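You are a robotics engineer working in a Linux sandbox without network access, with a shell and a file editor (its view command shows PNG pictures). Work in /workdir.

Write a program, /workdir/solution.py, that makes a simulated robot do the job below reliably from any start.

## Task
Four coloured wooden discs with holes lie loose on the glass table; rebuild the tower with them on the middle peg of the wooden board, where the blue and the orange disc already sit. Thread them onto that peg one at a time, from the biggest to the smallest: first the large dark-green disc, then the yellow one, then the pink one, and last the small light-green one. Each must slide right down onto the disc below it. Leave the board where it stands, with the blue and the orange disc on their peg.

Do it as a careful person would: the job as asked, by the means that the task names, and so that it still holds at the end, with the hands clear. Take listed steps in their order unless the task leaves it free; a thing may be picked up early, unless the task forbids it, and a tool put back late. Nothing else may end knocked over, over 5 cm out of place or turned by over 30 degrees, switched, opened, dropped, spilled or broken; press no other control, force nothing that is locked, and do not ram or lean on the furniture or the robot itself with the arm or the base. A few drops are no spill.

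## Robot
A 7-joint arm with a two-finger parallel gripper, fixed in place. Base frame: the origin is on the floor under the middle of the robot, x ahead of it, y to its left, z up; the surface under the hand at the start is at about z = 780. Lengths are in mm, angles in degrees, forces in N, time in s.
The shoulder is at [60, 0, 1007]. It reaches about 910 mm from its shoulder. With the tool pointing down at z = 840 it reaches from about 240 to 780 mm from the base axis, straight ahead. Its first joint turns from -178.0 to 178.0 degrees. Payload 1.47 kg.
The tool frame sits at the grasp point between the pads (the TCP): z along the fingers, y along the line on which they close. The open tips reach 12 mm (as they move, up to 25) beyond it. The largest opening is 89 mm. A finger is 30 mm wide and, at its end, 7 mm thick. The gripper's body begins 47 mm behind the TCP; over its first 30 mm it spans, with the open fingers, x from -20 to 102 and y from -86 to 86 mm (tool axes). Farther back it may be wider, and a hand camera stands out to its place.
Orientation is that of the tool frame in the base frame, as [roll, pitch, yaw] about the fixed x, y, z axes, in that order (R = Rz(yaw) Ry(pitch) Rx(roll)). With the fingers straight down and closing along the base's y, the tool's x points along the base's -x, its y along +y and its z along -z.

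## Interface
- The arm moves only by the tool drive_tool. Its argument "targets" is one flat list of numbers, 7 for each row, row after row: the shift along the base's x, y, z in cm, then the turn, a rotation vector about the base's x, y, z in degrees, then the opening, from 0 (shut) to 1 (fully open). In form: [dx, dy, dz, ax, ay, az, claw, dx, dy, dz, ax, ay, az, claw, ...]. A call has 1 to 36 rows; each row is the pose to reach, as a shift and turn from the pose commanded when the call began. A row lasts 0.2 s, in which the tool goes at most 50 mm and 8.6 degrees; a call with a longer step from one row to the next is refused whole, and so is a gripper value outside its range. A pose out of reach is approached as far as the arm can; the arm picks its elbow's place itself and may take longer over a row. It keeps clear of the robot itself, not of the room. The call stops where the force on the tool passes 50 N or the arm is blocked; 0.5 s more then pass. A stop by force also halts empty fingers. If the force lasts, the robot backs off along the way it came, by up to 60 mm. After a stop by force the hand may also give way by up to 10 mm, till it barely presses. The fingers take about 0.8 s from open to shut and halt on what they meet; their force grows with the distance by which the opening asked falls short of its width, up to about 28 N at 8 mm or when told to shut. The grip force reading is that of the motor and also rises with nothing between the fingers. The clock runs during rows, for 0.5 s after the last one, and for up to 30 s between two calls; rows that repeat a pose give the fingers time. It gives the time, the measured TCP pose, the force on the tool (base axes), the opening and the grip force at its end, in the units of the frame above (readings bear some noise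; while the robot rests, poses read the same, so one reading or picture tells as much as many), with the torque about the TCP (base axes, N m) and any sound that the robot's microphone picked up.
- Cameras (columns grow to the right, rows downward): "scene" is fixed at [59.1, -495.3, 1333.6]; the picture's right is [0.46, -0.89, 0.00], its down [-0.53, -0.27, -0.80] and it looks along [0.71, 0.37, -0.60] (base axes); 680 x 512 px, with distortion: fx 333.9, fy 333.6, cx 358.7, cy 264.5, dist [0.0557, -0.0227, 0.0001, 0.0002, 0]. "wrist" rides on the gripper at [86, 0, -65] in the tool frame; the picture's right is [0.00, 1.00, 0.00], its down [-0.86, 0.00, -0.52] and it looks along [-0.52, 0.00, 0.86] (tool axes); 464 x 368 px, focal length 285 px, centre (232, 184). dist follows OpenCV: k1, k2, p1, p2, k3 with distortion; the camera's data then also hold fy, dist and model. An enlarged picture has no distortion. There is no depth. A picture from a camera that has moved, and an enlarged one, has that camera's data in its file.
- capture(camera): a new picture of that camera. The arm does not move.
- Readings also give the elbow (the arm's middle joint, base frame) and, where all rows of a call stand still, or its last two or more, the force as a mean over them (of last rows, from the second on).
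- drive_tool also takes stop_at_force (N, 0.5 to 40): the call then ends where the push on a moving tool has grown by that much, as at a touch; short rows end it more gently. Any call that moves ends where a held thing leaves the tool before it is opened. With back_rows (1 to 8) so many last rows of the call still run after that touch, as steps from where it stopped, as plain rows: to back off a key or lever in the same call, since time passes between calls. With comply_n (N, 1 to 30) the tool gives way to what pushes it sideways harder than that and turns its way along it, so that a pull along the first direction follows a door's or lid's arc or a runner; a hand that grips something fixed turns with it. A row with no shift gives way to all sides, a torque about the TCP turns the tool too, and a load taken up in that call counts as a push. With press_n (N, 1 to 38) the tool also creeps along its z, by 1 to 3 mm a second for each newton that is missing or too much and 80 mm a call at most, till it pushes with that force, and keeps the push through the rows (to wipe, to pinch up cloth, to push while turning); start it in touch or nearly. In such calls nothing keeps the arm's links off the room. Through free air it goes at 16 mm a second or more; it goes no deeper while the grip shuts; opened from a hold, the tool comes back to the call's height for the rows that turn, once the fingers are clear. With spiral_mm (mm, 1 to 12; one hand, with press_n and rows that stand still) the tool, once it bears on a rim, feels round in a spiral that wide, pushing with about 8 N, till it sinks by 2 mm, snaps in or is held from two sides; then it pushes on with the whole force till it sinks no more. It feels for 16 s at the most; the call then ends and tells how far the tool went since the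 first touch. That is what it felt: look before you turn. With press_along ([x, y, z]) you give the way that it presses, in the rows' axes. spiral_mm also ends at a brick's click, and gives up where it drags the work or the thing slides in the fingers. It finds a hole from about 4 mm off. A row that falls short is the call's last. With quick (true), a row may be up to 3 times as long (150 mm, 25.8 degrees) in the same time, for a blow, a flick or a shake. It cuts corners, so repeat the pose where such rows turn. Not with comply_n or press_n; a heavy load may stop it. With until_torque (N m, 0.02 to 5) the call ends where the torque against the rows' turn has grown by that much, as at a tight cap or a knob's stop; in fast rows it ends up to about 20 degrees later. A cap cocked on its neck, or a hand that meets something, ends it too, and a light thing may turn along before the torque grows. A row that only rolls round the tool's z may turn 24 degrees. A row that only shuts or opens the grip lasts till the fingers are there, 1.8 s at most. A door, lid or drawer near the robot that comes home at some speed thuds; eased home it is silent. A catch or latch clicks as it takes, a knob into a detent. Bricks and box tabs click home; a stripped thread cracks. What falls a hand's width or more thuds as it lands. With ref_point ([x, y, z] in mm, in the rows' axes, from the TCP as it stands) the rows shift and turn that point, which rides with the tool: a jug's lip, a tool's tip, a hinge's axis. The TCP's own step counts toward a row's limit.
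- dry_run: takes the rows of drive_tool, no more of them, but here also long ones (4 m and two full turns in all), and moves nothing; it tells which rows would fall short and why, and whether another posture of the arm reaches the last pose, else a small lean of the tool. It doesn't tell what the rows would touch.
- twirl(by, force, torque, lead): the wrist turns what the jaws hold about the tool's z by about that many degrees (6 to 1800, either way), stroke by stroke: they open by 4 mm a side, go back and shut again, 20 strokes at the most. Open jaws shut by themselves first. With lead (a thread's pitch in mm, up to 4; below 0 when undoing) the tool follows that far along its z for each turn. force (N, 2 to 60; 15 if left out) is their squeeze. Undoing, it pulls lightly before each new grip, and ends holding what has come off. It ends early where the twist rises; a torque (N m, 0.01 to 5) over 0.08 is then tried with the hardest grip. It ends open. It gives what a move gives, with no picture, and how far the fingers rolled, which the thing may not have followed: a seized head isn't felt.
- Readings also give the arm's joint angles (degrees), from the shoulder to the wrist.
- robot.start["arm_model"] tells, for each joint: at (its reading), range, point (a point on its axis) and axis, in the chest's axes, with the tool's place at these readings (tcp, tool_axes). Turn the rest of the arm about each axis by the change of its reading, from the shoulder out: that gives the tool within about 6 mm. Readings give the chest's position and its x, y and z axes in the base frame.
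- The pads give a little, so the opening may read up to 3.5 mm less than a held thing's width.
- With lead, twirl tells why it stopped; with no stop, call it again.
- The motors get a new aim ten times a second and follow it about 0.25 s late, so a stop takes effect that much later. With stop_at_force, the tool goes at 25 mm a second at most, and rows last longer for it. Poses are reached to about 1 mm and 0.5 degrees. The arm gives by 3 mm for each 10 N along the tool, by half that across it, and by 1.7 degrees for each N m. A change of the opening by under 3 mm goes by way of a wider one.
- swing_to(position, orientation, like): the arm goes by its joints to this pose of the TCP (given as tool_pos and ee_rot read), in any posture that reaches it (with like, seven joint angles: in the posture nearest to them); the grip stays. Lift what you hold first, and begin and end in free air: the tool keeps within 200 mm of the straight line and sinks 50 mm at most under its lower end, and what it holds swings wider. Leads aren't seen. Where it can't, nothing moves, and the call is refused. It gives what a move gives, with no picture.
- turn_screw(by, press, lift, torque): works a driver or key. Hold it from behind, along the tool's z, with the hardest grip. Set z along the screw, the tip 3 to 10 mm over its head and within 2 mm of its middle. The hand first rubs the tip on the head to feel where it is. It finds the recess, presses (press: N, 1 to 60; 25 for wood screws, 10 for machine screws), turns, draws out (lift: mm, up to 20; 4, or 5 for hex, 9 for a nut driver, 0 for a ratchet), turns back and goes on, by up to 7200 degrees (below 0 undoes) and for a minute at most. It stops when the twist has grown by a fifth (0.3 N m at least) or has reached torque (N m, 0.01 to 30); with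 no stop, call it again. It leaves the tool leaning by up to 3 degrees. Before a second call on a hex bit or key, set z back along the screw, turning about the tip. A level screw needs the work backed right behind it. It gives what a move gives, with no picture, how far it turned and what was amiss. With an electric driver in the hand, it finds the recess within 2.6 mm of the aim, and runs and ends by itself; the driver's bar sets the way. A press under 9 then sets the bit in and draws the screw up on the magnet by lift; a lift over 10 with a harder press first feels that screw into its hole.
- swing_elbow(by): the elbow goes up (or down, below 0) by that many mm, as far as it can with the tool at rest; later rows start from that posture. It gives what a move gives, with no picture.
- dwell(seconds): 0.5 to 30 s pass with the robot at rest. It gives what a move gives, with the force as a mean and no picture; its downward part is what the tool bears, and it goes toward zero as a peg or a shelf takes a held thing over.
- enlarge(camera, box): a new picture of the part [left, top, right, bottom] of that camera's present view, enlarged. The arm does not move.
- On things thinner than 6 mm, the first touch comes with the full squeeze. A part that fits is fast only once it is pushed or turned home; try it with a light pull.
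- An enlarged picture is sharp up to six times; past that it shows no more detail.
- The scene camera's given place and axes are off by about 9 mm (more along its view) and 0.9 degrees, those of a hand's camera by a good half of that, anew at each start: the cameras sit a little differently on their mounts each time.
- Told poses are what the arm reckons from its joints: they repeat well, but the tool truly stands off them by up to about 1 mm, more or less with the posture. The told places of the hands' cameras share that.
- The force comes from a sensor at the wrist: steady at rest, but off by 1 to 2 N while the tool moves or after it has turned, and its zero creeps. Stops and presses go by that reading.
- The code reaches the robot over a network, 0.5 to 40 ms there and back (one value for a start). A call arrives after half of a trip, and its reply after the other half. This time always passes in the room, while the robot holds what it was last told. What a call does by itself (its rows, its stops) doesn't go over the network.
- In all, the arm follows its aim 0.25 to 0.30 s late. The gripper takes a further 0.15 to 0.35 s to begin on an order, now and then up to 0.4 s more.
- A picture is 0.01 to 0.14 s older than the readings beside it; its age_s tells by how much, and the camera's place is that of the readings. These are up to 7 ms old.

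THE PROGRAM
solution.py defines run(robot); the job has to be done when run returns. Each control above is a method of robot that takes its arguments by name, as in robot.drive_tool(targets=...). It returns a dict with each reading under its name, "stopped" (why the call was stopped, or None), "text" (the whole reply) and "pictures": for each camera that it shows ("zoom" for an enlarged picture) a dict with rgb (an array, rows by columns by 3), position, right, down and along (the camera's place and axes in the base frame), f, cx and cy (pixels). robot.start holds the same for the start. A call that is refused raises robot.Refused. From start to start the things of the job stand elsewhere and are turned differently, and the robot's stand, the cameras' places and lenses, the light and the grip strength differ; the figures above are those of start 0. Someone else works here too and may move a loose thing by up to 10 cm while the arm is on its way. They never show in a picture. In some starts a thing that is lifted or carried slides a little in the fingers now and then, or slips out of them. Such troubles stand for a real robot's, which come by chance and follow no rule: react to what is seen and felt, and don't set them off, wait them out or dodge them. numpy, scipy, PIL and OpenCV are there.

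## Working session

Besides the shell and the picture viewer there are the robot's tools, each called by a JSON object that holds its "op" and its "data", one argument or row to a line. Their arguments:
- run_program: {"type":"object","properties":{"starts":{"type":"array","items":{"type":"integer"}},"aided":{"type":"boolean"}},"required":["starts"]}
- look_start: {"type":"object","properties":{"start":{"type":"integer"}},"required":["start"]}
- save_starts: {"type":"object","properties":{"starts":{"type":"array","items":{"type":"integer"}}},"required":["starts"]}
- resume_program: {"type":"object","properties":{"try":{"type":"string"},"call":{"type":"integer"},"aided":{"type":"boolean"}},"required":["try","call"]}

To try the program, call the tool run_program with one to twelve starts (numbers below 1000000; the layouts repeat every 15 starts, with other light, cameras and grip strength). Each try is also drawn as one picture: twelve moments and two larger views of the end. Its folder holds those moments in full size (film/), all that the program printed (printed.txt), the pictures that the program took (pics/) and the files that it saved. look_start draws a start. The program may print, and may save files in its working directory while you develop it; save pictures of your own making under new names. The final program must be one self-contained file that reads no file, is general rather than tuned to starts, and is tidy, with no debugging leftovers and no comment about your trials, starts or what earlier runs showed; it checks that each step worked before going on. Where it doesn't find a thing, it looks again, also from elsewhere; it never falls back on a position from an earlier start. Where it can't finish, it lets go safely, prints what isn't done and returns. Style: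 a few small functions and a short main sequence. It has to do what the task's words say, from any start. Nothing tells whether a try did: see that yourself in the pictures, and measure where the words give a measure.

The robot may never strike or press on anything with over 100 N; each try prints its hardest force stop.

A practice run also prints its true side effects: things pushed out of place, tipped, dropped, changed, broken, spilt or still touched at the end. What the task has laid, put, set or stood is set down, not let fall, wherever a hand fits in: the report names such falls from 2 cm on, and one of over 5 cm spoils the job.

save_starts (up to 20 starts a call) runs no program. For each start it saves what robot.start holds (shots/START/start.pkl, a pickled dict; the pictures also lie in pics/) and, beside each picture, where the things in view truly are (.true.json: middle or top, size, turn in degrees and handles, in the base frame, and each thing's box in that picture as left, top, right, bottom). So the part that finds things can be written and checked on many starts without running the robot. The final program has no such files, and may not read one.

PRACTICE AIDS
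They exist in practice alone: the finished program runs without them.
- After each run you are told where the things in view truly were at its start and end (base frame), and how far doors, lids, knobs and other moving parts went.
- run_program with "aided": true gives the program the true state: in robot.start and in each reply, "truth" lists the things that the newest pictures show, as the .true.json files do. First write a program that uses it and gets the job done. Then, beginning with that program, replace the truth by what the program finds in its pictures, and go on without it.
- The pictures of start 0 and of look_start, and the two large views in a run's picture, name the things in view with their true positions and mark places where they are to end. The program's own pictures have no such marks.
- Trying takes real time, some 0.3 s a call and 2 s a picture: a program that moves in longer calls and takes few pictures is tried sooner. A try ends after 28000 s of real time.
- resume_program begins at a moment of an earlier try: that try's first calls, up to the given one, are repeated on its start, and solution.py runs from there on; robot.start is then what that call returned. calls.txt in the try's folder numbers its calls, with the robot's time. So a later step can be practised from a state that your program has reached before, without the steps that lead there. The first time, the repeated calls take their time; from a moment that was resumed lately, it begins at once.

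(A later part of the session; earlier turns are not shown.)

View /workdir/m_scene_a.png

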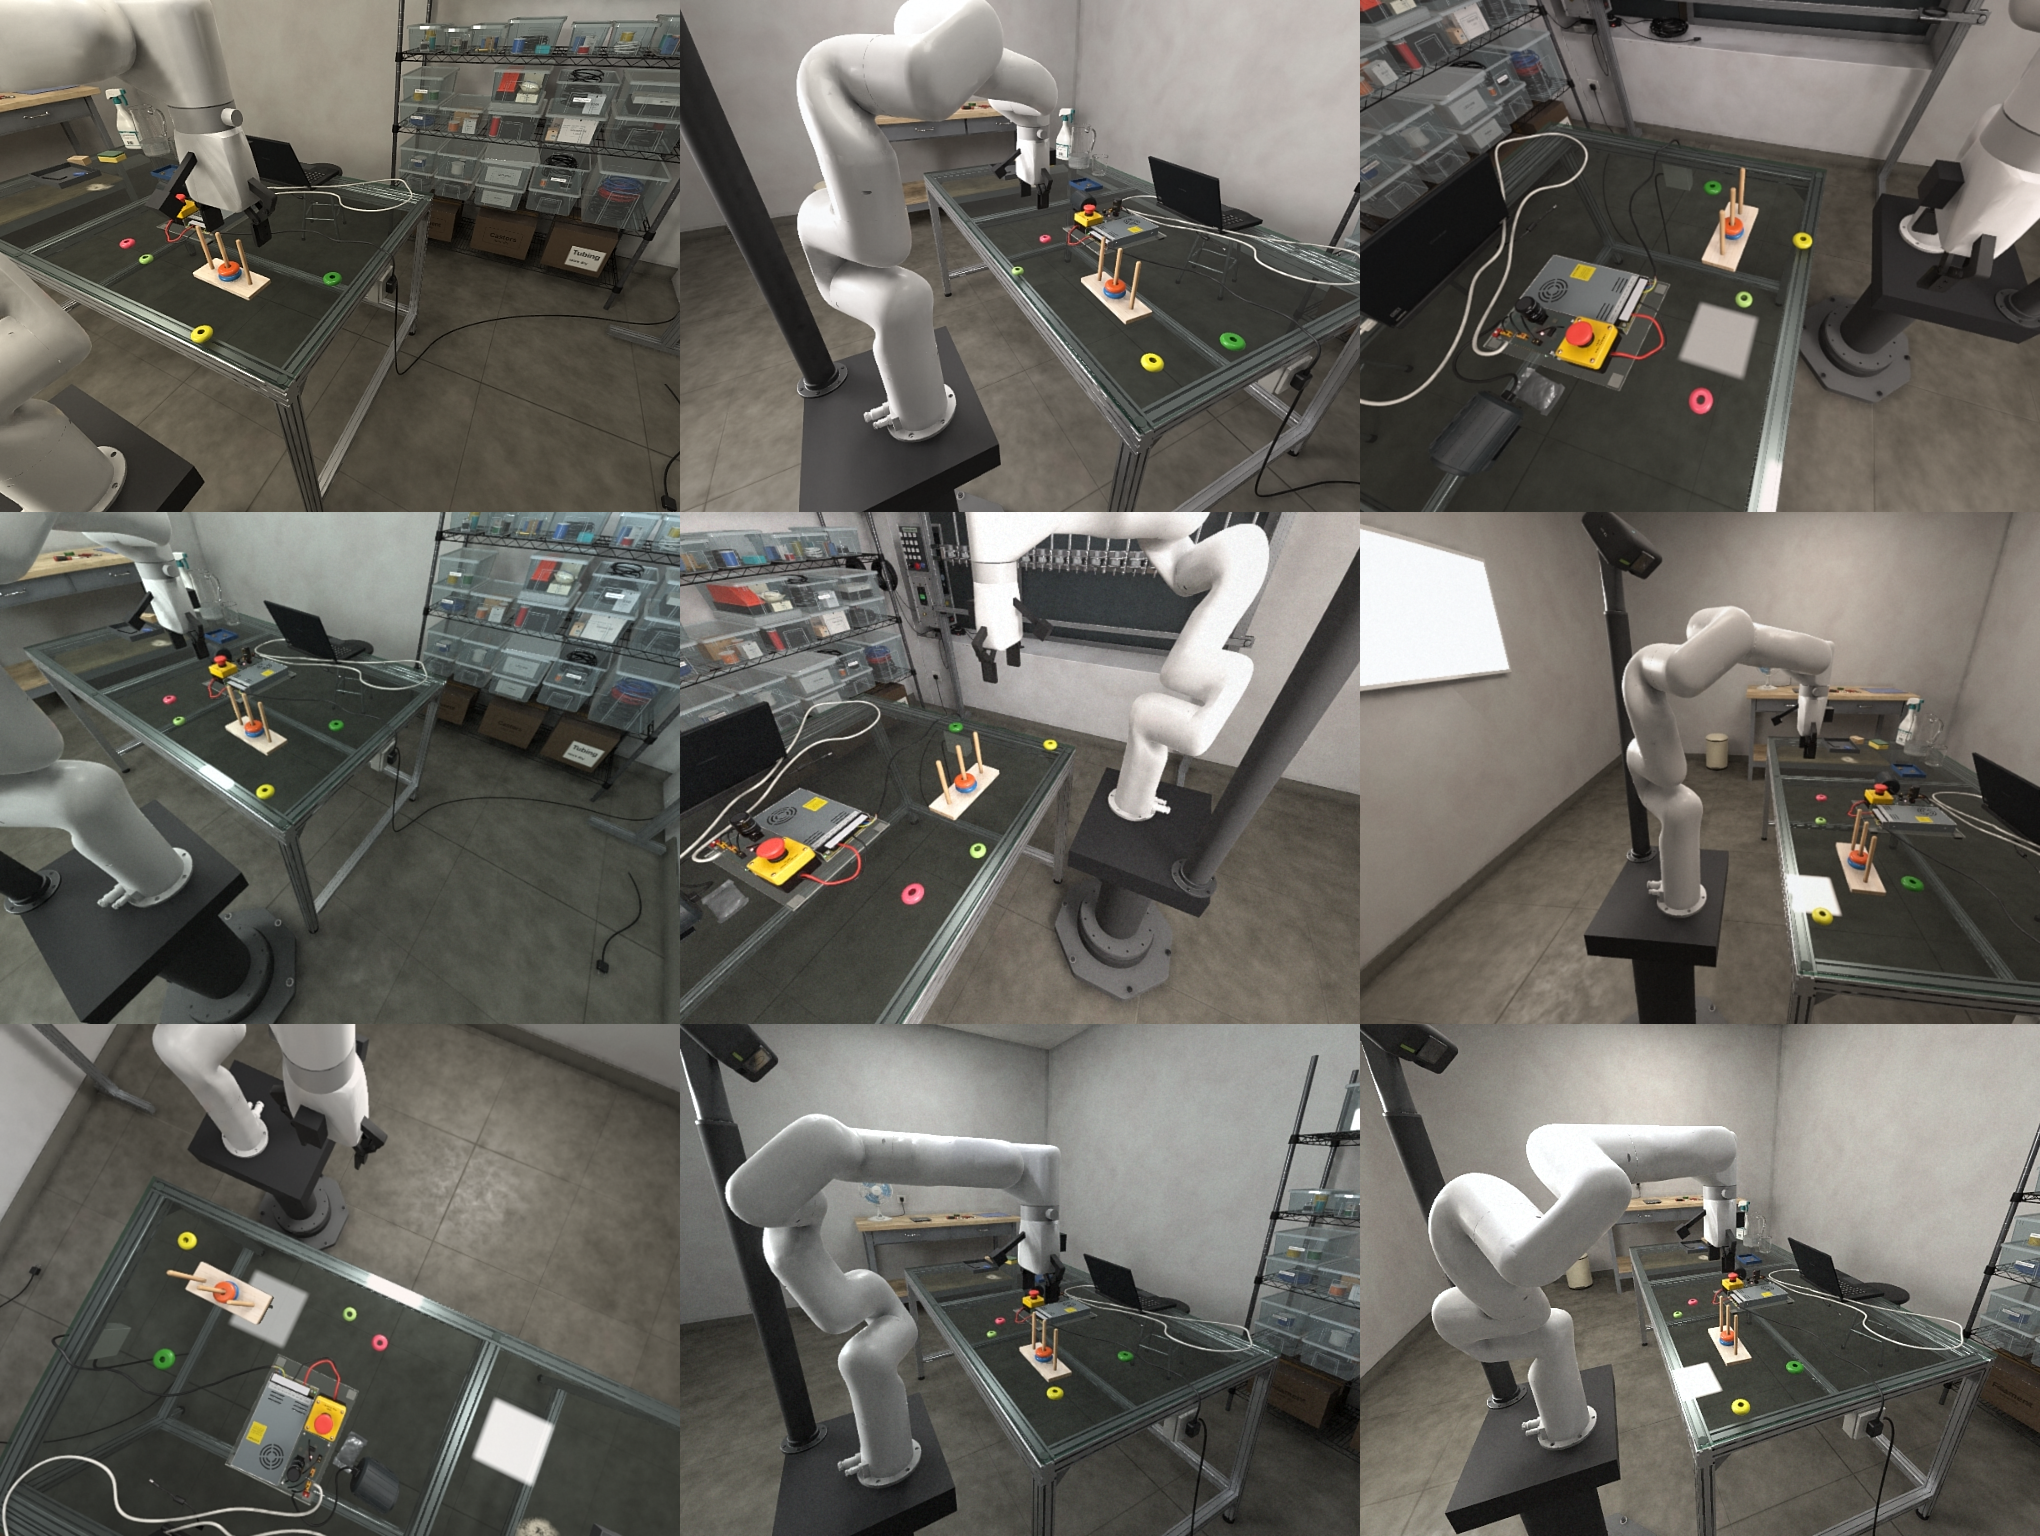

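View /workdir/m_wrist.png

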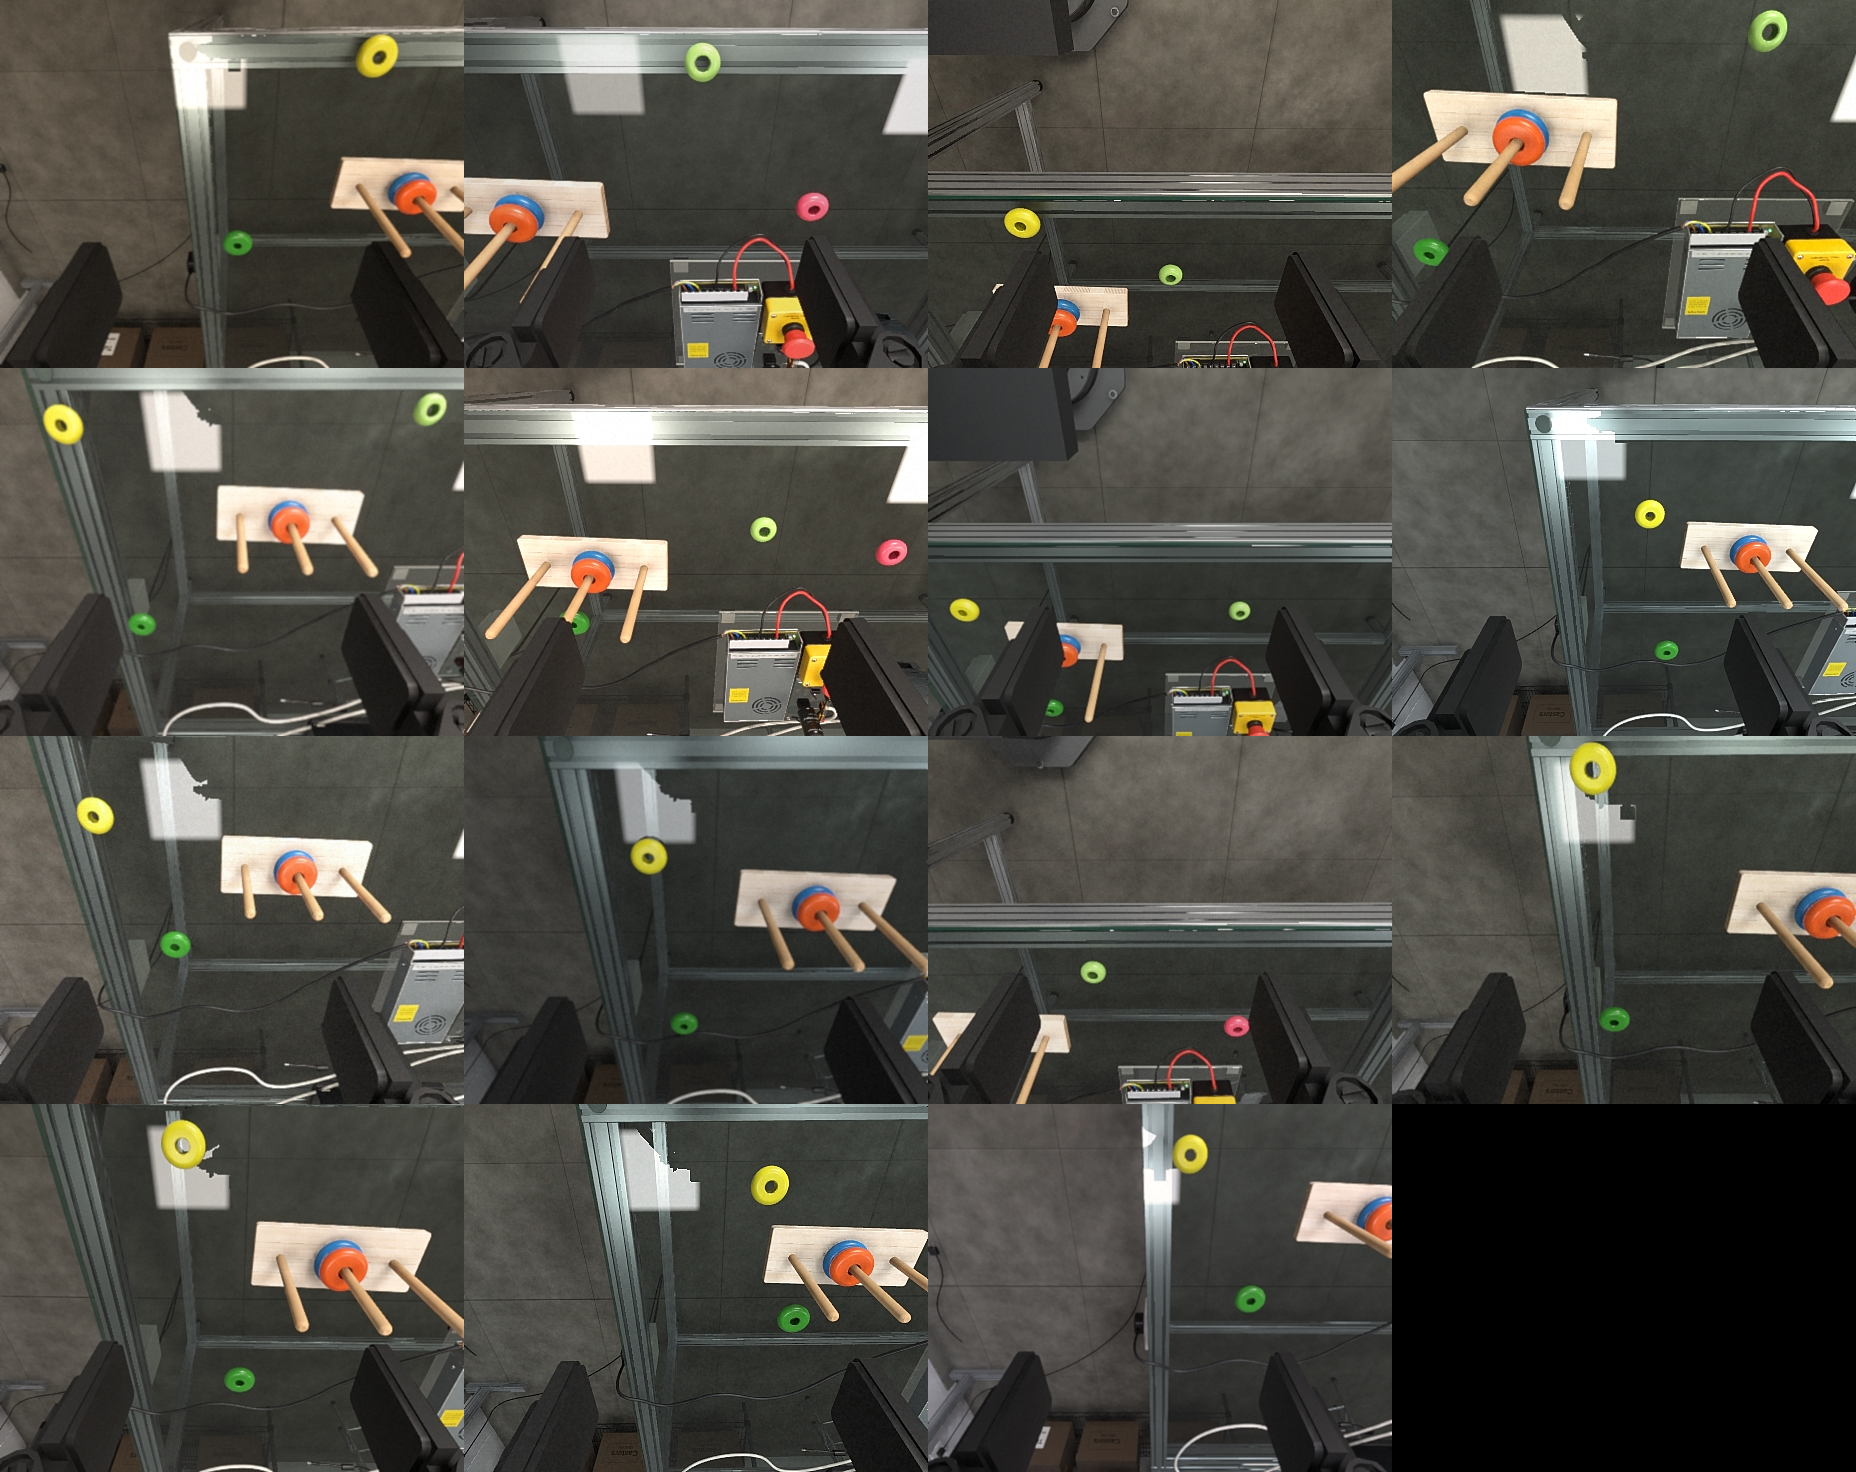

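```bash
cd /workdir; cat > solution.py <<'EOF'
import numpy as np, pickle, os
from scipy.spatial.transform import Rotation as Rot

def frame(az, tilt):
    a, t = np.radians([az, tilt])
    z = np.array([np.sin(t)*np.cos(a), np.sin(t)*np.sin(a), -np.cos(t)])
    x = np.array([np.cos(t)*np.cos(a), np.cos(t)*np.sin(a), np.sin(t)])
    return np.column_stack([x, np.cross(z, x), z])

class Arm:
    def __init__(s, robot):
        s.r = robot; s.now = robot.start; s.claw = 1.0; s.log=[]
    @property
    def p(s): return np.array(s.now['tool_pos'])
    @property
    def R(s): return Rot.from_euler('xyz', s.now['ee_rot'], degrees=True).as_matrix()
    def move(s, p=None, R=None, claw=None, step=40, **kw):
        d = np.zeros(3) if p is None else np.array(p)-s.p
        w = np.zeros(3) if R is None else Rot.from_matrix(R@s.R.T).as_rotvec(degrees=True)
        if claw is not None: s.claw = claw
        n = int(max(1, np.ceil(np.linalg.norm(d)/step), np.ceil(np.linalg.norm(w)/8)))
        rows = [[*(d*k/n/10), *(w*k/n), s.claw] for k in range(1, n+1)]
        s.now = s.r.drive_tool(targets=[float(v) for r in rows for v in r], **kw)
        s.say()
    def say(s):
        n=s.now
        print(n['t'], n['tool_pos'], n['ee_rot'], n['force'], n['finger_gap'], n['gripper_force'], n['joint angles'], n['stopped'], list(n['pictures']))
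    def shot(s, tag, cam='wrist', box=None):
        o = s.r.capture(camera=cam) if box is None else s.r.enlarge(camera=cam, box=box)
        s.log.append((tag, dict(o), {k:v for k,v in s.now.items() if k!='pictures'}))
        return o

def run(robot):
    print(os.getcwd())
    a = Arm(robot)
    T = {t['name']: t for t in robot.start['truth']} if isinstance(robot.start['truth'], list) else None
    print(robot.start['truth'] if T is None else list(T))
    R = frame(0, 40)
    a.now = robot.swing_to(position=[450, 0, 1080], orientation=list(Rot.from_matrix(R).as_euler('xyz', degrees=True)), like=[0,-20,0,120,0,40,0]); a.say()
    print(a.now['text'])
    o=a.shot('s0'); print(o['text'], list(o))
    o=a.shot('s0z', box=[0,0,464,368]); print(o['text'], {k:(v if k!='rgb' else v.shape) for k,v in o['pictures']['zoom'].items()})
    c = np.array(T['large green disc']['centre']); c[2]=787.6
    g = np.array([-10, 0, 17.5])
    a.move(c+[0,0,200]-R@g); a.shot('h200')
    a.move(c+[0,0,60]-R@g, claw=0.75); a.shot('h60'); a.shot('h60z', box=[132,130,332,330])
    a.move(c+[0,0,8]-R@g); a.shot('h8')
    a.move(c+[0,0,-6]-R@g, step=1.5, stop_at_force=3); print(a.now['text'])
    a.move(a.p+[0,0,3.5]); a.shot('h0')
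    a.move(claw=0); print(a.now['text']); a.shot('grip')
    a.move(a.p+[0,0,170]); o=a.shot('lift'); print(o['truth']); a.shot('liftz', box=[132,150,332,350])
    a.shot('scene', 'scene'); a.shot('scenez', 'scene', [250,80,420,250])
    peg = np.array(T['middle peg']['top']); peg[2]=925
    a.move(peg+[-45,0,25]-R@g); a.shot('near'); a.shot('nearz', box=[132,80,332,280])
    a.move(peg+[0,0,15]-R@g); o=a.shot('over'); print(o['truth']); a.shot('overz', box=[132,150,332,350])
    a.shot('scenez2', 'scene', [100,120,300,320])
    a.move(peg+[0,0,-15]-R@g, step=2, stop_at_force=4); print(a.now['text']); a.shot('in')
    if not a.now['stopped']:
        a.move(peg+[0,0,-98]-R@g, step=5, stop_at_force=6); print(a.now['text']); a.shot('down')
        a.shot('scenez3', 'scene', [100,140,300,340])
        a.move(claw=0.68); o=a.shot('open'); print(o['truth'])
        a.move(a.p-R[:,2]*80)
        a.shot('end')
    pickle.dump(a.log, open('log.pkl','wb'))
EOF
```

```text
(no output)
```

{"op": "run_program", "data": {
  "starts": [0],
  "aided": true
}}

```text
start 0: the program ran to its end; ended at 31 s after 36 calls; force stops 0; side effects: none; picture: runs/002_start0/film.png
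truly, at the start (base frame, mm): large green disc middle [632.0, -117.0, 788.0], turned -147.0 degrees; middle peg top [521.0, 125.0, 792.0], turned -92.0 degrees; yellow disc middle [348.0, 40.0, 788.0], turned 32.0 degrees; pink disc middle [507.0, 522.0, 788.0], turned -157.0 degrees; small green disc middle [478.0, 399.0, 788.0], turned 42.0 degrees; orange disc middle [522.0, 126.0, 815.0], turned -73.0 degrees; blue disc middle [521.0, 125.0, 800.0], turned -90.0 degrees; wooden peg board middle [521.0, 125.0, 852.0], turned -92.0 degrees
truly, at the end (base frame, mm): large green disc middle [521.0, 125.0, 831.0], turned -146.0 degrees; middle peg top [521.0, 125.0, 792.0], turned -92.0 degrees; yellow disc middle [348.0, 40.0, 788.0], turned 32.0 degrees; pink disc middle [507.0, 522.0, 788.0], turned -157.0 degrees; small green disc middle [478.0, 399.0, 788.0], turned 42.0 degrees; orange disc middle [522.0, 126.0, 815.0], turned -73.0 degrees; blue disc middle [521.0, 125.0, 800.0], turned -90.0 degrees; wooden peg board middle [521.0, 125.0, 852.0], turned -92.0 degrees; terminal cover middle [653.0, 367.0, 816.0], turned to -0.0 degrees (shut 0.0, open 85.0); mains cord middle [773.0, 29.0, 783.0]; power unit middle [723.0, 414.0, 818.0], turned -90.0 degrees; red stop button middle [681.0, 473.0, 869.0], slid to 0.0 (shut 0.0, open 4.0)
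truly, parts that move: terminal cover turns from 0 (shut) to 85 (open) degrees: -0 at the start, -0 to -0 on the way, -0 at the end; red stop button slides from 0 (shut) to 4 (open) mm: 0 at the start, 0 to 0 on the way, 0 at the end
turn about the tool's z of: [200.0, -310.0]
chest position: [-0.0, -0.2, 1007.1]
chest axes: [[1.0, 0.0, 0.0], [0.0, 1.0, 0.0], [0.0, 0.0, 1.0]]
stopped in row 17: the force on the tool changed by as much as was asked; the commanded pose now lies on the row's line, as far along as the tool got
29.5 [517.0, 125.1, 849.8] [-179.9, -40.2, 0.0] [0.0, -0.3, -0.1] 60.3 0.0 [-88.4, -16.3, 110.4, 156.0, 7.1, -18.5, 20.4] None []
[{'name': 'large green disc', 'centre': [521.0, 125.0, 831.0], 'size': [49.0, 49.0, 15.0], 'yaw': -146.0, 'tilt': 0, 'foot_top_z': [823.0, 838.0]}, {'name': 'middle peg', 'top': [521.0, 125.0, 792.0], 'size': [4.0, 4.0], 'yaw': -92.0}, {'name': 'yellow disc', 'centre': [348.0, 40.0, 788.0], 'size': [44.0, 44.0, 15.0], 'yaw': 32.0, 'tilt': 0, 'foot_top_z': [780.0, 795.0]}, {'name': 'pink disc', 'centre': [507.0, 522.0, 788.0], 'size': [40.0, 40.0, 15.0], 'yaw': -157.0, 'tilt': 0, 'foot_top_z': [780.0, 795.0]}, {'name': 'small green disc', 'centre': [478.0, 399.0, 788.0], 'size': [35.0, 35.0, 15.0], 'yaw': 42.0, 'tilt': 0, 'foot_top_z': [780.0, 795.0]}, {'name': 'orange disc', 'centre': [522.0, 126.0, 815.0], 'size': [54.0, 54.0, 15.0], 'yaw': -73.0, 'tilt': 0, 'foot_top_z': [808.0, 823.0]}, {'name': 'blue disc', 'centre': [521.0, 125.0, 800.0], 'size': [58.0, 58.0, 15.0], 'yaw': -90.0, 'tilt': 0, 'foot_top_z': [792.0, 808.0]}, {'name': 'wooden peg board', 'centre': [521.0, 125.0, 852.0], 'size': [201.0, 79.0, 145.0], 'yaw': -92.0, 'tilt': 0, 'foot_top_z': [780.0, 925.0]}, {'name': 'terminal cover', 'centre': [653.0, 367.0, 816.0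], 'handles': [[645.0, 366.0, 816.0]], 'moves': 'turns', 'axis': [-0.02, 1.0, 0.0], 'pivot': [661.0, 373.0, 816.0], 'now': -0.0, 'shut_open': [0.0, 85.0]}, {'name': 'mains cord', 'centre': [773.0, 29.0, 783.0], 'corners': [[798.0, -222.0, 767.0], [635.0, 307.0, 815.0], [635.0, 307.0, 815.0], [795.0, -224.0, 744.0]], 'top_z': 815.0}, {'name': 'power unit', 'centre': [723.0, 414.0, 818.0], 'size': [220.0, 319.0, 78.0], 'yaw': -90.0, 'tilt': 0, 'foot_top_z': [779.0, 857.0]}, {'name': 'red stop button', 'centre': [681.0, 473.0, 869.0], 'handles': [[681.0, 473.0, 874.0]], 'moves': 'slides', 'axis': [0.0, 0.0, -1.0], 'now': 0.0, 'shut_open': [0.0, 4.0]}, {'name': 'black capacitor', 'centre': [785.0, 458.0, 863.0], 'size': [30.0, 30.0, 55.0], 'yaw': -90.0, 'tilt': 0, 'foot_top_z': [835.0, 890.0]}]
30.6 [466.0, 124.7, 910.8] [-179.9, -40.2, 0.0] [-0.1, 0.0, -0.3] 60.3 0.1 [-22.9, -24.1, 52.1, 163.5, 23.2, -3.7, 9.1] None []
```

```bash
cd /workdir/runs/002_start0; ls . pics; grep -v "^\[{" printed.txt | grep -v -E "^(chest|elbow|joint ang|ee_rot|t:|finger_gap|gripper_f|tool_pos)" | cut -c1-420
```

```text
.:
calls.txt
film
film.png
log.pkl
pics
printed.txt
solution.py

pics:
000_scene.json
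000_scene.png
000_wrist.json
000_wrist.png
002_wrist.json
002_wrist.png
003_zoom.json
003_zoom.png
006_wrist.json
006_wrist.png
008_wrist.json
008_wrist.png
009_zoom.json
009_zoom.png
011_wrist.json
011_wrist.png
015_wrist.json
015_wrist.png
017_wrist.json
017_wrist.png
020_wrist.json
020_wrist.png
021_zoom.json
021_zoom.png
022_scene.json
022_scene.png
023_zoom.json
023_zoom.png
025_wrist.json
025_wrist.png
026_zoom.json
026_zoom.png
028_wrist.json
028_wrist.png
029_zoom.json
029_zoom.png
030_zoom.json
030_zoom.png
033_wrist.json
033_wrist.png
035_wrist.json
035_wrist.png
036_zoom.json
036_zoom.png
039_wrist.json
039_wrist.png
041_wrist.json
041_wrist.png
/workdir/runs/002_start0
['large green disc', 'middle peg', 'yellow disc', 'pink disc', 'small green disc', 'orange disc', 'blue disc', 'wooden peg board']
3.7 [449.9, 0.1, 1080.3] [180.0, -40.0, -0.1] [0.2, 0.8, 0.2] 88.9 0.2 [-23.5, -49.5, 20.4, 152.2, 30.3, 37.7, -22.2] None []
force: [0.2, 0.8, 0.2]
moment: [-0.15, 0.09, -0.12]
taken ['stopped', 'text', 'taken', 'truth', 'pictures']
1.00 times; it has an f, cx and cy of its own {'position': array([ 474. ,    1.2, 1185.2]), 'right': array([-0.0014, -1.    , -0.001 ]), 'down': array([-0.9879,  0.0016, -0.1552]), 'along': array([ 1.552e-01,  8.000e-04, -9.879e-01]), 'f': 285.2, 'cx': 232.0, 'cy': 184.0, 'age_s': 0.041, 'rgb': (368, 464, 3)}
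6.3 [628.7, -116.6, 1007.8] [-179.9, -40.0, -0.2] [0.1, 1.1, 0.6] 88.9 0.0 [-26.4, -0.7, 15.1, 127.4, 28.3, 15.5, -35.8] None []
7.8 [627.6, -116.7, 867.5] [-179.8, -40.1, -0.3] [0.3, 0.8, 0.2] 66.8 0.2 [-44.6, 20.9, 41.7, 127.3, 64.8, -8.2, -76.9] None []
8.8 [629.2, -116.7, 817.0] [-179.8, -40.1, -0.2] [0.1, 0.7, 0.7] 66.8 0.0 [-55.9, 37.6, 55.5, 126.8, 56.6, -22.4, -79.5] None []
11.4 [628.0, -117.8, 803.9] [-179.9, -40.1, -0.2] [-0.1, 0.4, 0.7] 66.8 0.1 [-56.7, 40.9, 56.0, 127.1, 53.3, -24.8, -78.6] stopped in row 10: the force on the tool changed by as much as was asked; the commanded pose now lies on the row's line, as far along as the tool got []
force: [-0.1, 0.4, 0.7]
moment: [-0.04, 0.02, -0.03]
joints allow a turn about the tool's z of: [320.0, -290.0]
stopped in row 10: the force on the tool changed by as much as was asked; the commanded pose now lies on the row's line, as far along as the tool got
13.0 [628.2, -117.7, 806.8] [-179.8, -40.1, -0.2] [-0.1, 0.2, -0.1] 66.8 0.0 [-56.6, 40.1, 55.9, 127.1, 53.9, -24.2, -78.6] None []
15.0 [628.1, -117.7, 806.9] [-179.8, -40.1, -0.3] [-0.1, 0.4, -0.1] 48.9 27.4 [-56.7, 40.1, 56.0, 127.1, 53.9, -24.2, -78.6] None []
force: [-0.1, 0.4, -0.1]
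mean force: [-0.23, 0.26, -0.09]
moment: [-0.04, -0.03, -0.03]
joints allow a turn about the tool's z of: [320.0, -290.0]
16.7 [628.1, -118.6, 976.9] [179.9, -39.9, 0.2] [0.0, 0.2, 0.0] 48.9 27.6 [-23.6, 2.4, 13.3, 129.0, 34.1, 11.1, -42.1] None []
19.1 [472.8, 125.7, 969.1] [179.8, -39.9, 0.2] [-0.2, 0.4, -0.3] 48.9 28.4 [-18.9, -33.7, 44.9, 158.1, 27.1, 11.4, 3.5] None []
20.2 [517.4, 125.2, 960.2] [-179.9, -40.2, 0.0] [-0.3, 0.2, -0.2] 48.9 27.5 [-30.5, -23.2, 52.4, 151.9, 21.3, 5.6, 5.2] None []
24.1 [517.3, 124.6, 929.6] [-179.9, -40.1, 0.0] [0.2, 0.3, -0.4] 48.9 27.9 [-37.5, -19.0, 60.3, 153.9, 18.7, -1.2, 8.0] None []
force: [0.2, 0.3, -0.4]
moment: [-0.04, 0.0, -0.03]
joints allow a turn about the tool's z of: [210.0, -250.0]
28.3 [518.0, 125.4, 850.2] [-179.9, -40.2, -0.1] [-0.3, -0.1, 0.0] 48.9 27.9 [-88.8, -16.4, 110.8, 155.8, 7.0, -18.5, 20.5] stopped in row 17: the force on the tool changed by as much as was asked; the commanded pose now lies on the row's line, as far along as the tool got []
force: [-0.3, -0.1, 0.0]
moment: [0.0, -0.03, -0.01]
joints allow a turn about the tool's z of: [200.0, -310.0]
stopped in row 17: the force on the tool changed by as much as was asked; the commanded pose now lies on the row's line, as far along as the tool got
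29.5 [517.0, 125.1, 849.8] [-179.9, -40.2, 0.0] [0.0, -0.3, -0.1] 60.3 0.0 [-88.4, -16.3, 110.4, 156.0, 7.1, -18.5, 20.4] None []
30.6 [466.0, 124.7, 910.8] [-179.9, -40.2, 0.0] [-0.1, 0.0, -0.3] 60.3 0.1 [-22.9, -24.1, 52.1, 163.5, 23.2, -3.7, 9.1] None []
```

View /workdir/runs/002_start0/film.png

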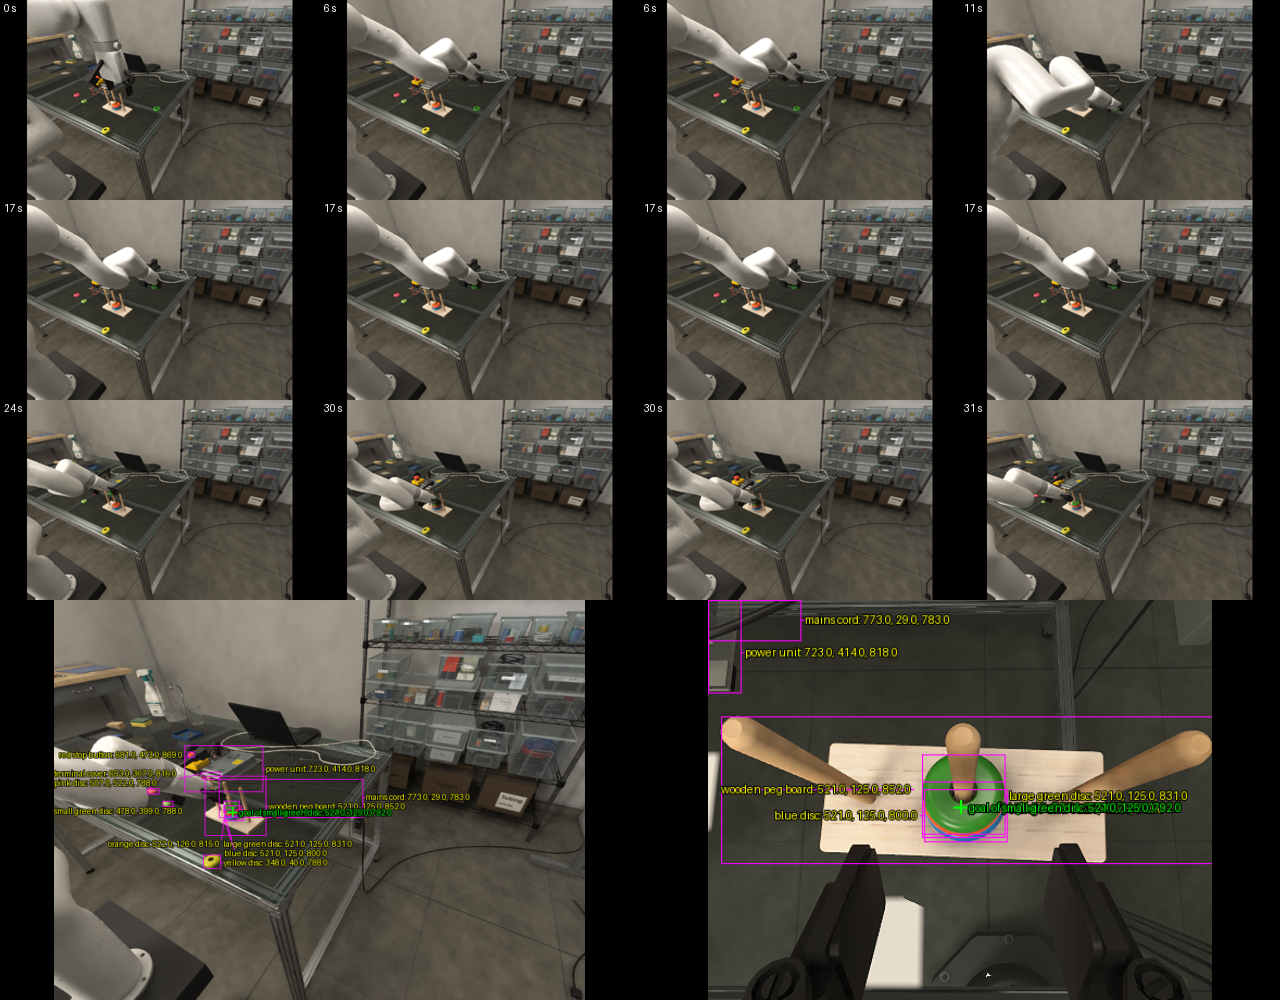

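```bash
cd /workdir; cat > mont.py <<'EOF'
import sys,cv2,numpy as np
def mont(ims,out,cols=4,w=464,h=368,tags=None):
    t=[]
    for i,im in enumerate(ims):
        s=min(w/im.shape[1],h/im.shape[0]); r=cv2.resize(im,None,fx=s,fy=s,interpolation=cv2.INTER_AREA if s<1 else cv2.INTER_CUBIC)
        c=np.zeros((h,w,3),np.uint8); c[:r.shape[0],:r.shape[1]]=r[:h,:w]
        if tags: cv2.putText(c,str(tags[i]),(4,14),0,0.5,(255,255,0),1)
        t.append(c)
    while len(t)%cols: t.append(t[0]*0)
    cv2.imwrite(out,np.vstack([np.hstack(t[i:i+cols]) for i in range(0,len(t),cols)])[...,::-1])
EOF
python -c "
import pickle;from mont import mont
L=pickle.load(open('runs/002_start0/log.pkl','rb'))
L=[l for l in L if l[0] in 's0 h200 h60 h0 lift liftz near nearz over overz down scenez3'.split()]
ims=[list(l[1]['pictures'].values())[0]['rgb'] for l in L]
print([i.shape for i in ims])
mont(ims,'m.png',tags=[l[0] for l in L])
"; cat runs/002_start0/calls.txt | cut -c1-100 | head -12
```

```text
[(368, 464, 3), (368, 464, 3), (368, 464, 3), (368, 464, 3), (368, 464, 3), (368, 464, 3), (368, 464, 3), (368, 464, 3), (368, 464, 3), (368, 464, 3), (368, 464, 3), (513, 680, 3)]
1 3.7 s swing_to
2 3.7 s capture
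3 3.7 s enlarge
4 6.3 s drive_tool
5 6.3 s capture
6 7.8 s drive_tool
7 7.8 s capture
8 7.9 s enlarge
9 8.8 s drive_tool
10 8.8 s capture
11 11.4 s drive_tool
12 13.0 s drive_tool
```

View /workdir/m.png

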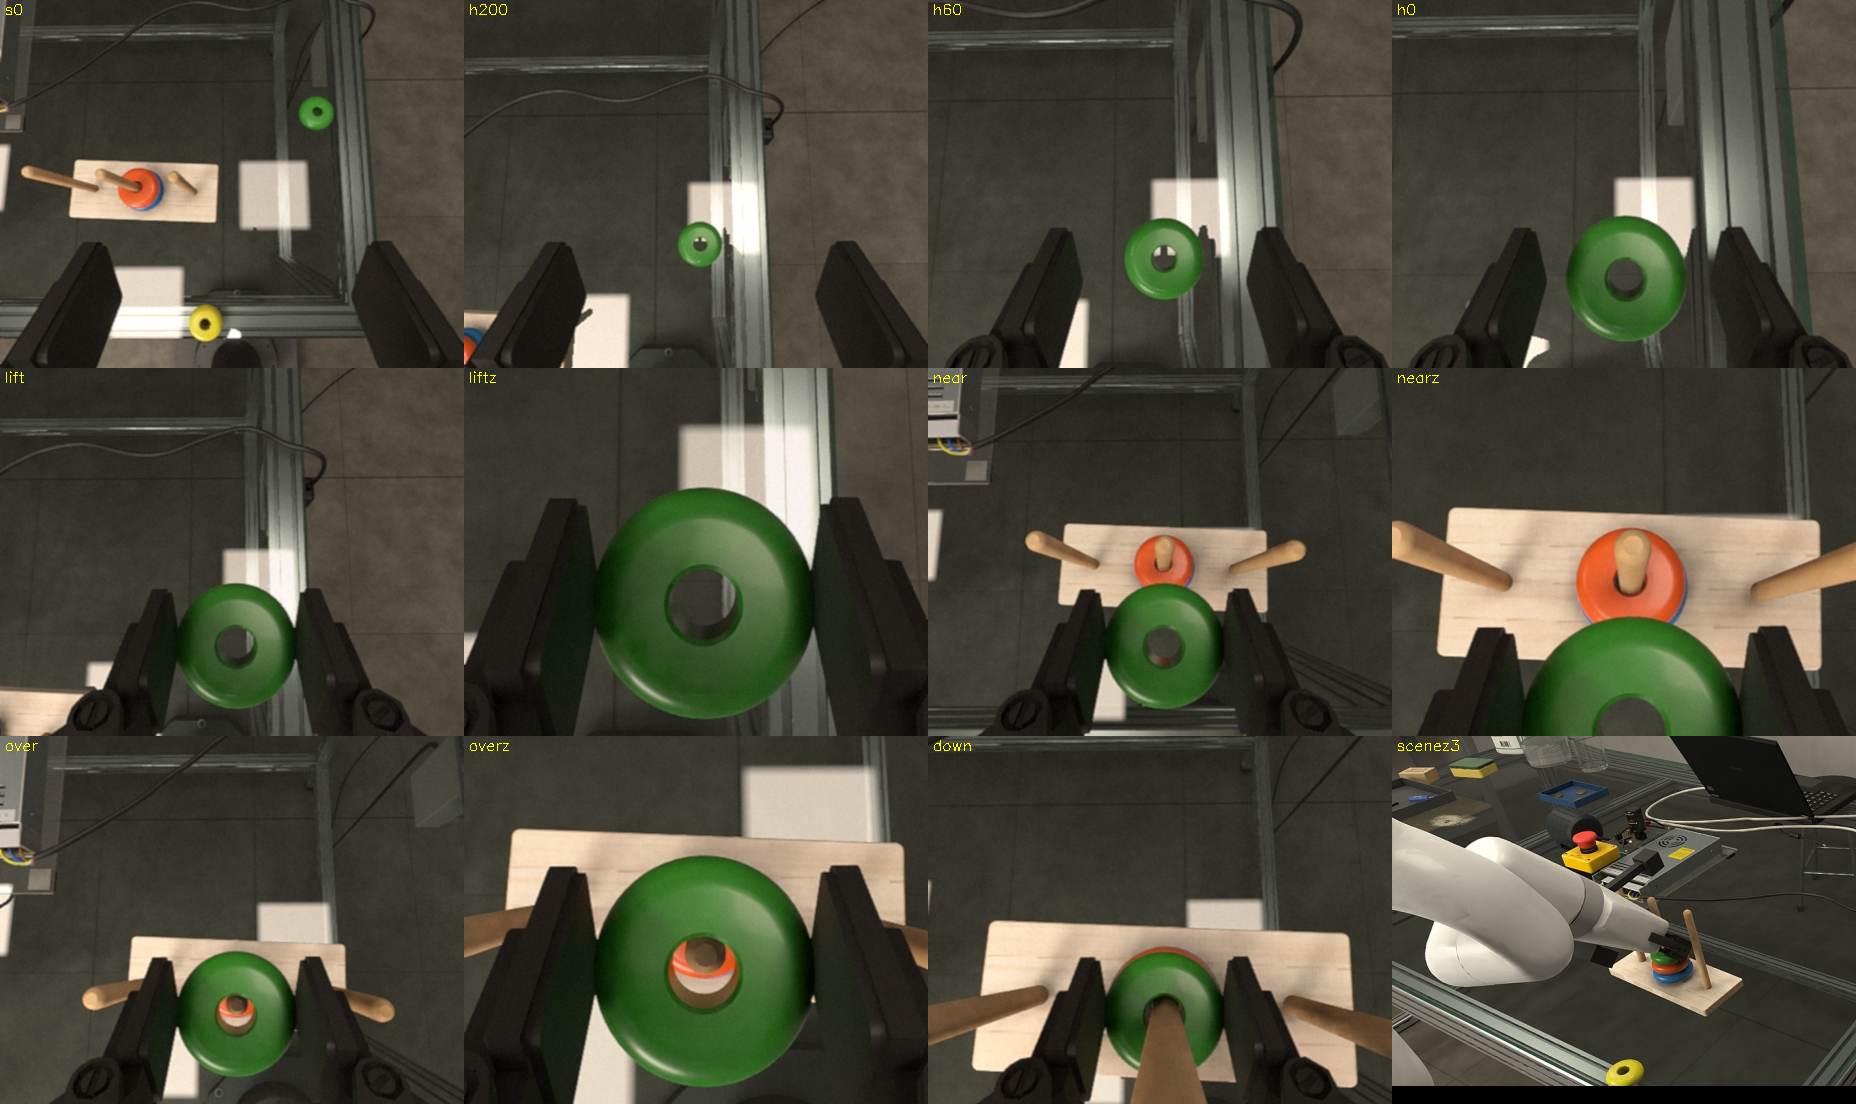

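{"op": "save_starts", "data": {
  "starts": [16,20,25,31,35,40,46,50,55,61,65,70,18,19,33,34,22,23,27,28]
}}

```text
shots/16: start.pkl, pics/000_scene.true.json, pics/000_wrist.true.json
shots/20: start.pkl, pics/000_scene.true.json, pics/000_wrist.true.json
shots/25: start.pkl, pics/000_scene.true.json, pics/000_wrist.true.json
shots/31: start.pkl, pics/000_scene.true.json, pics/000_wrist.true.json
shots/35: start.pkl, pics/000_scene.true.json, pics/000_wrist.true.json
shots/40: start.pkl, pics/000_scene.true.json, pics/000_wrist.true.json
shots/46: start.pkl, pics/000_scene.true.json, pics/000_wrist.true.json
shots/50: start.pkl, pics/000_scene.true.json, pics/000_wrist.true.json
shots/55: start.pkl, pics/000_scene.true.json, pics/000_wrist.true.json
shots/61: start.pkl, pics/000_scene.true.json, pics/000_wrist.true.json
shots/65: start.pkl, pics/000_scene.true.json, pics/000_wrist.true.json
shots/70: start.pkl, pics/000_scene.true.json, pics/000_wrist.true.json
shots/18: start.pkl, pics/000_scene.true.json, pics/000_wrist.true.json
shots/19: start.pkl, pics/000_scene.true.json, pics/000_wrist.true.json
shots/33: start.pkl, pics/000_scene.true.json, pics/000_wrist.true.json
shots/34: start.pkl, pics/000_scene.true.json, pics/000_wrist.true.json
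shots/22: start.pkl, pics/000_scene.true.json, pics/000_wrist.true.json
shots/23: start.pkl, pics/000_scene.true.json, pics/000_wrist.true.json
shots/27: start.pkl, pics/000_scene.true.json, pics/000_wrist.true.json
shots/28: start.pkl, pics/000_scene.true.json, pics/000_wrist.true.json
```

```bash
cd /workdir; cat > col.py <<'EOF'
import pickle,json,glob,cv2,numpy as np,collections
from mont import mont
S=collections.defaultdict(list); C=collections.defaultdict(list)
rng={'large green disc':(80,170),'small green disc':(60,140),'yellow disc':(35,80),'pink disc':(310,375),'orange disc':(355,382),'blue disc':(180,240)}
for f in sorted(glob.glob('shots/*')):
    d=pickle.load(open(f+'/start.pkl','rb')); rgb=d['pictures']['wrist']['rgb']
    hsv=cv2.cvtColor(rgb.astype(np.float32)/255,cv2.COLOR_RGB2HSV)
    for t in json.load(open(f+'/pics/000_wrist.true.json'))['things']:
        if t['name'] in rng and 'box' in t:
            l,tp,r,b=t['box']; h=hsv[tp:b,l:r].reshape(-1,3).copy(); lo,hi=rng[t['name']]
            h[:,0]=(h[:,0]-lo)%360+lo
            m=(h[:,0]<hi)&(h[:,1]>.25)&(h[:,2]>.2)
            if m.sum()>100:
                S[t['name']].append(np.r_[np.percentile(h[m],[5,50,95],axis=0).T.ravel()])
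                C[t['name']].append(rgb[max(tp-5,0):b+5,max(l-5,0):r+5])
np.set_printoptions(precision=2,suppress=True,linewidth=150)
ims=[]
for k,v in S.items():
    v=np.array(v); print(k,len(v)); print('  min',v.min(0)); print('  max',v.max(0))
    if k!='blue disc': ims+=(C[k]*3)[:20]
mont(ims,'m.png',cols=20,w=64,h=64)
EOF
python col.py
```

```text
large green disc 27
  min [ 90.96 105.96 107.23   0.34   0.52   0.66   0.22   0.4    0.46]
  max [115.07 117.07 125.02   0.48   0.67   0.81   0.33   0.76   0.91]
yellow disc 23
  min [46.04 52.67 54.12  0.3   0.53  0.76  0.23  0.69  0.78]
  max [60.69 62.11 66.59  0.6   0.8   0.99  0.48  1.    1.  ]
orange disc 31
  min [369.02 374.32 377.68   0.37   0.68   0.8    0.23   0.68   0.81]
  max [373.77 379.35 381.82   0.56   0.83   0.88   0.73   0.99   1.  ]
blue disc 31
  min [196.4  205.43 214.95   0.27   0.45   0.66   0.27   0.5    0.61]
  max [209.55 212.81 227.93   0.36   0.65   0.77   0.66   0.84   1.  ]
pink disc 12
  min [343.81 347.2  351.29   0.3    0.45   0.71   0.25   0.75   0.86]
  max [351.91 353.43 365.58   0.45   0.61   0.81   0.44   0.98   1.  ]
small green disc 20
  min [63.62 78.37 81.54  0.28  0.39  0.47  0.23  0.63  0.77]
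  max [ 89.29  91.03 101.65   0.38   0.47   0.67   0.33   0.98   1.  ]
```

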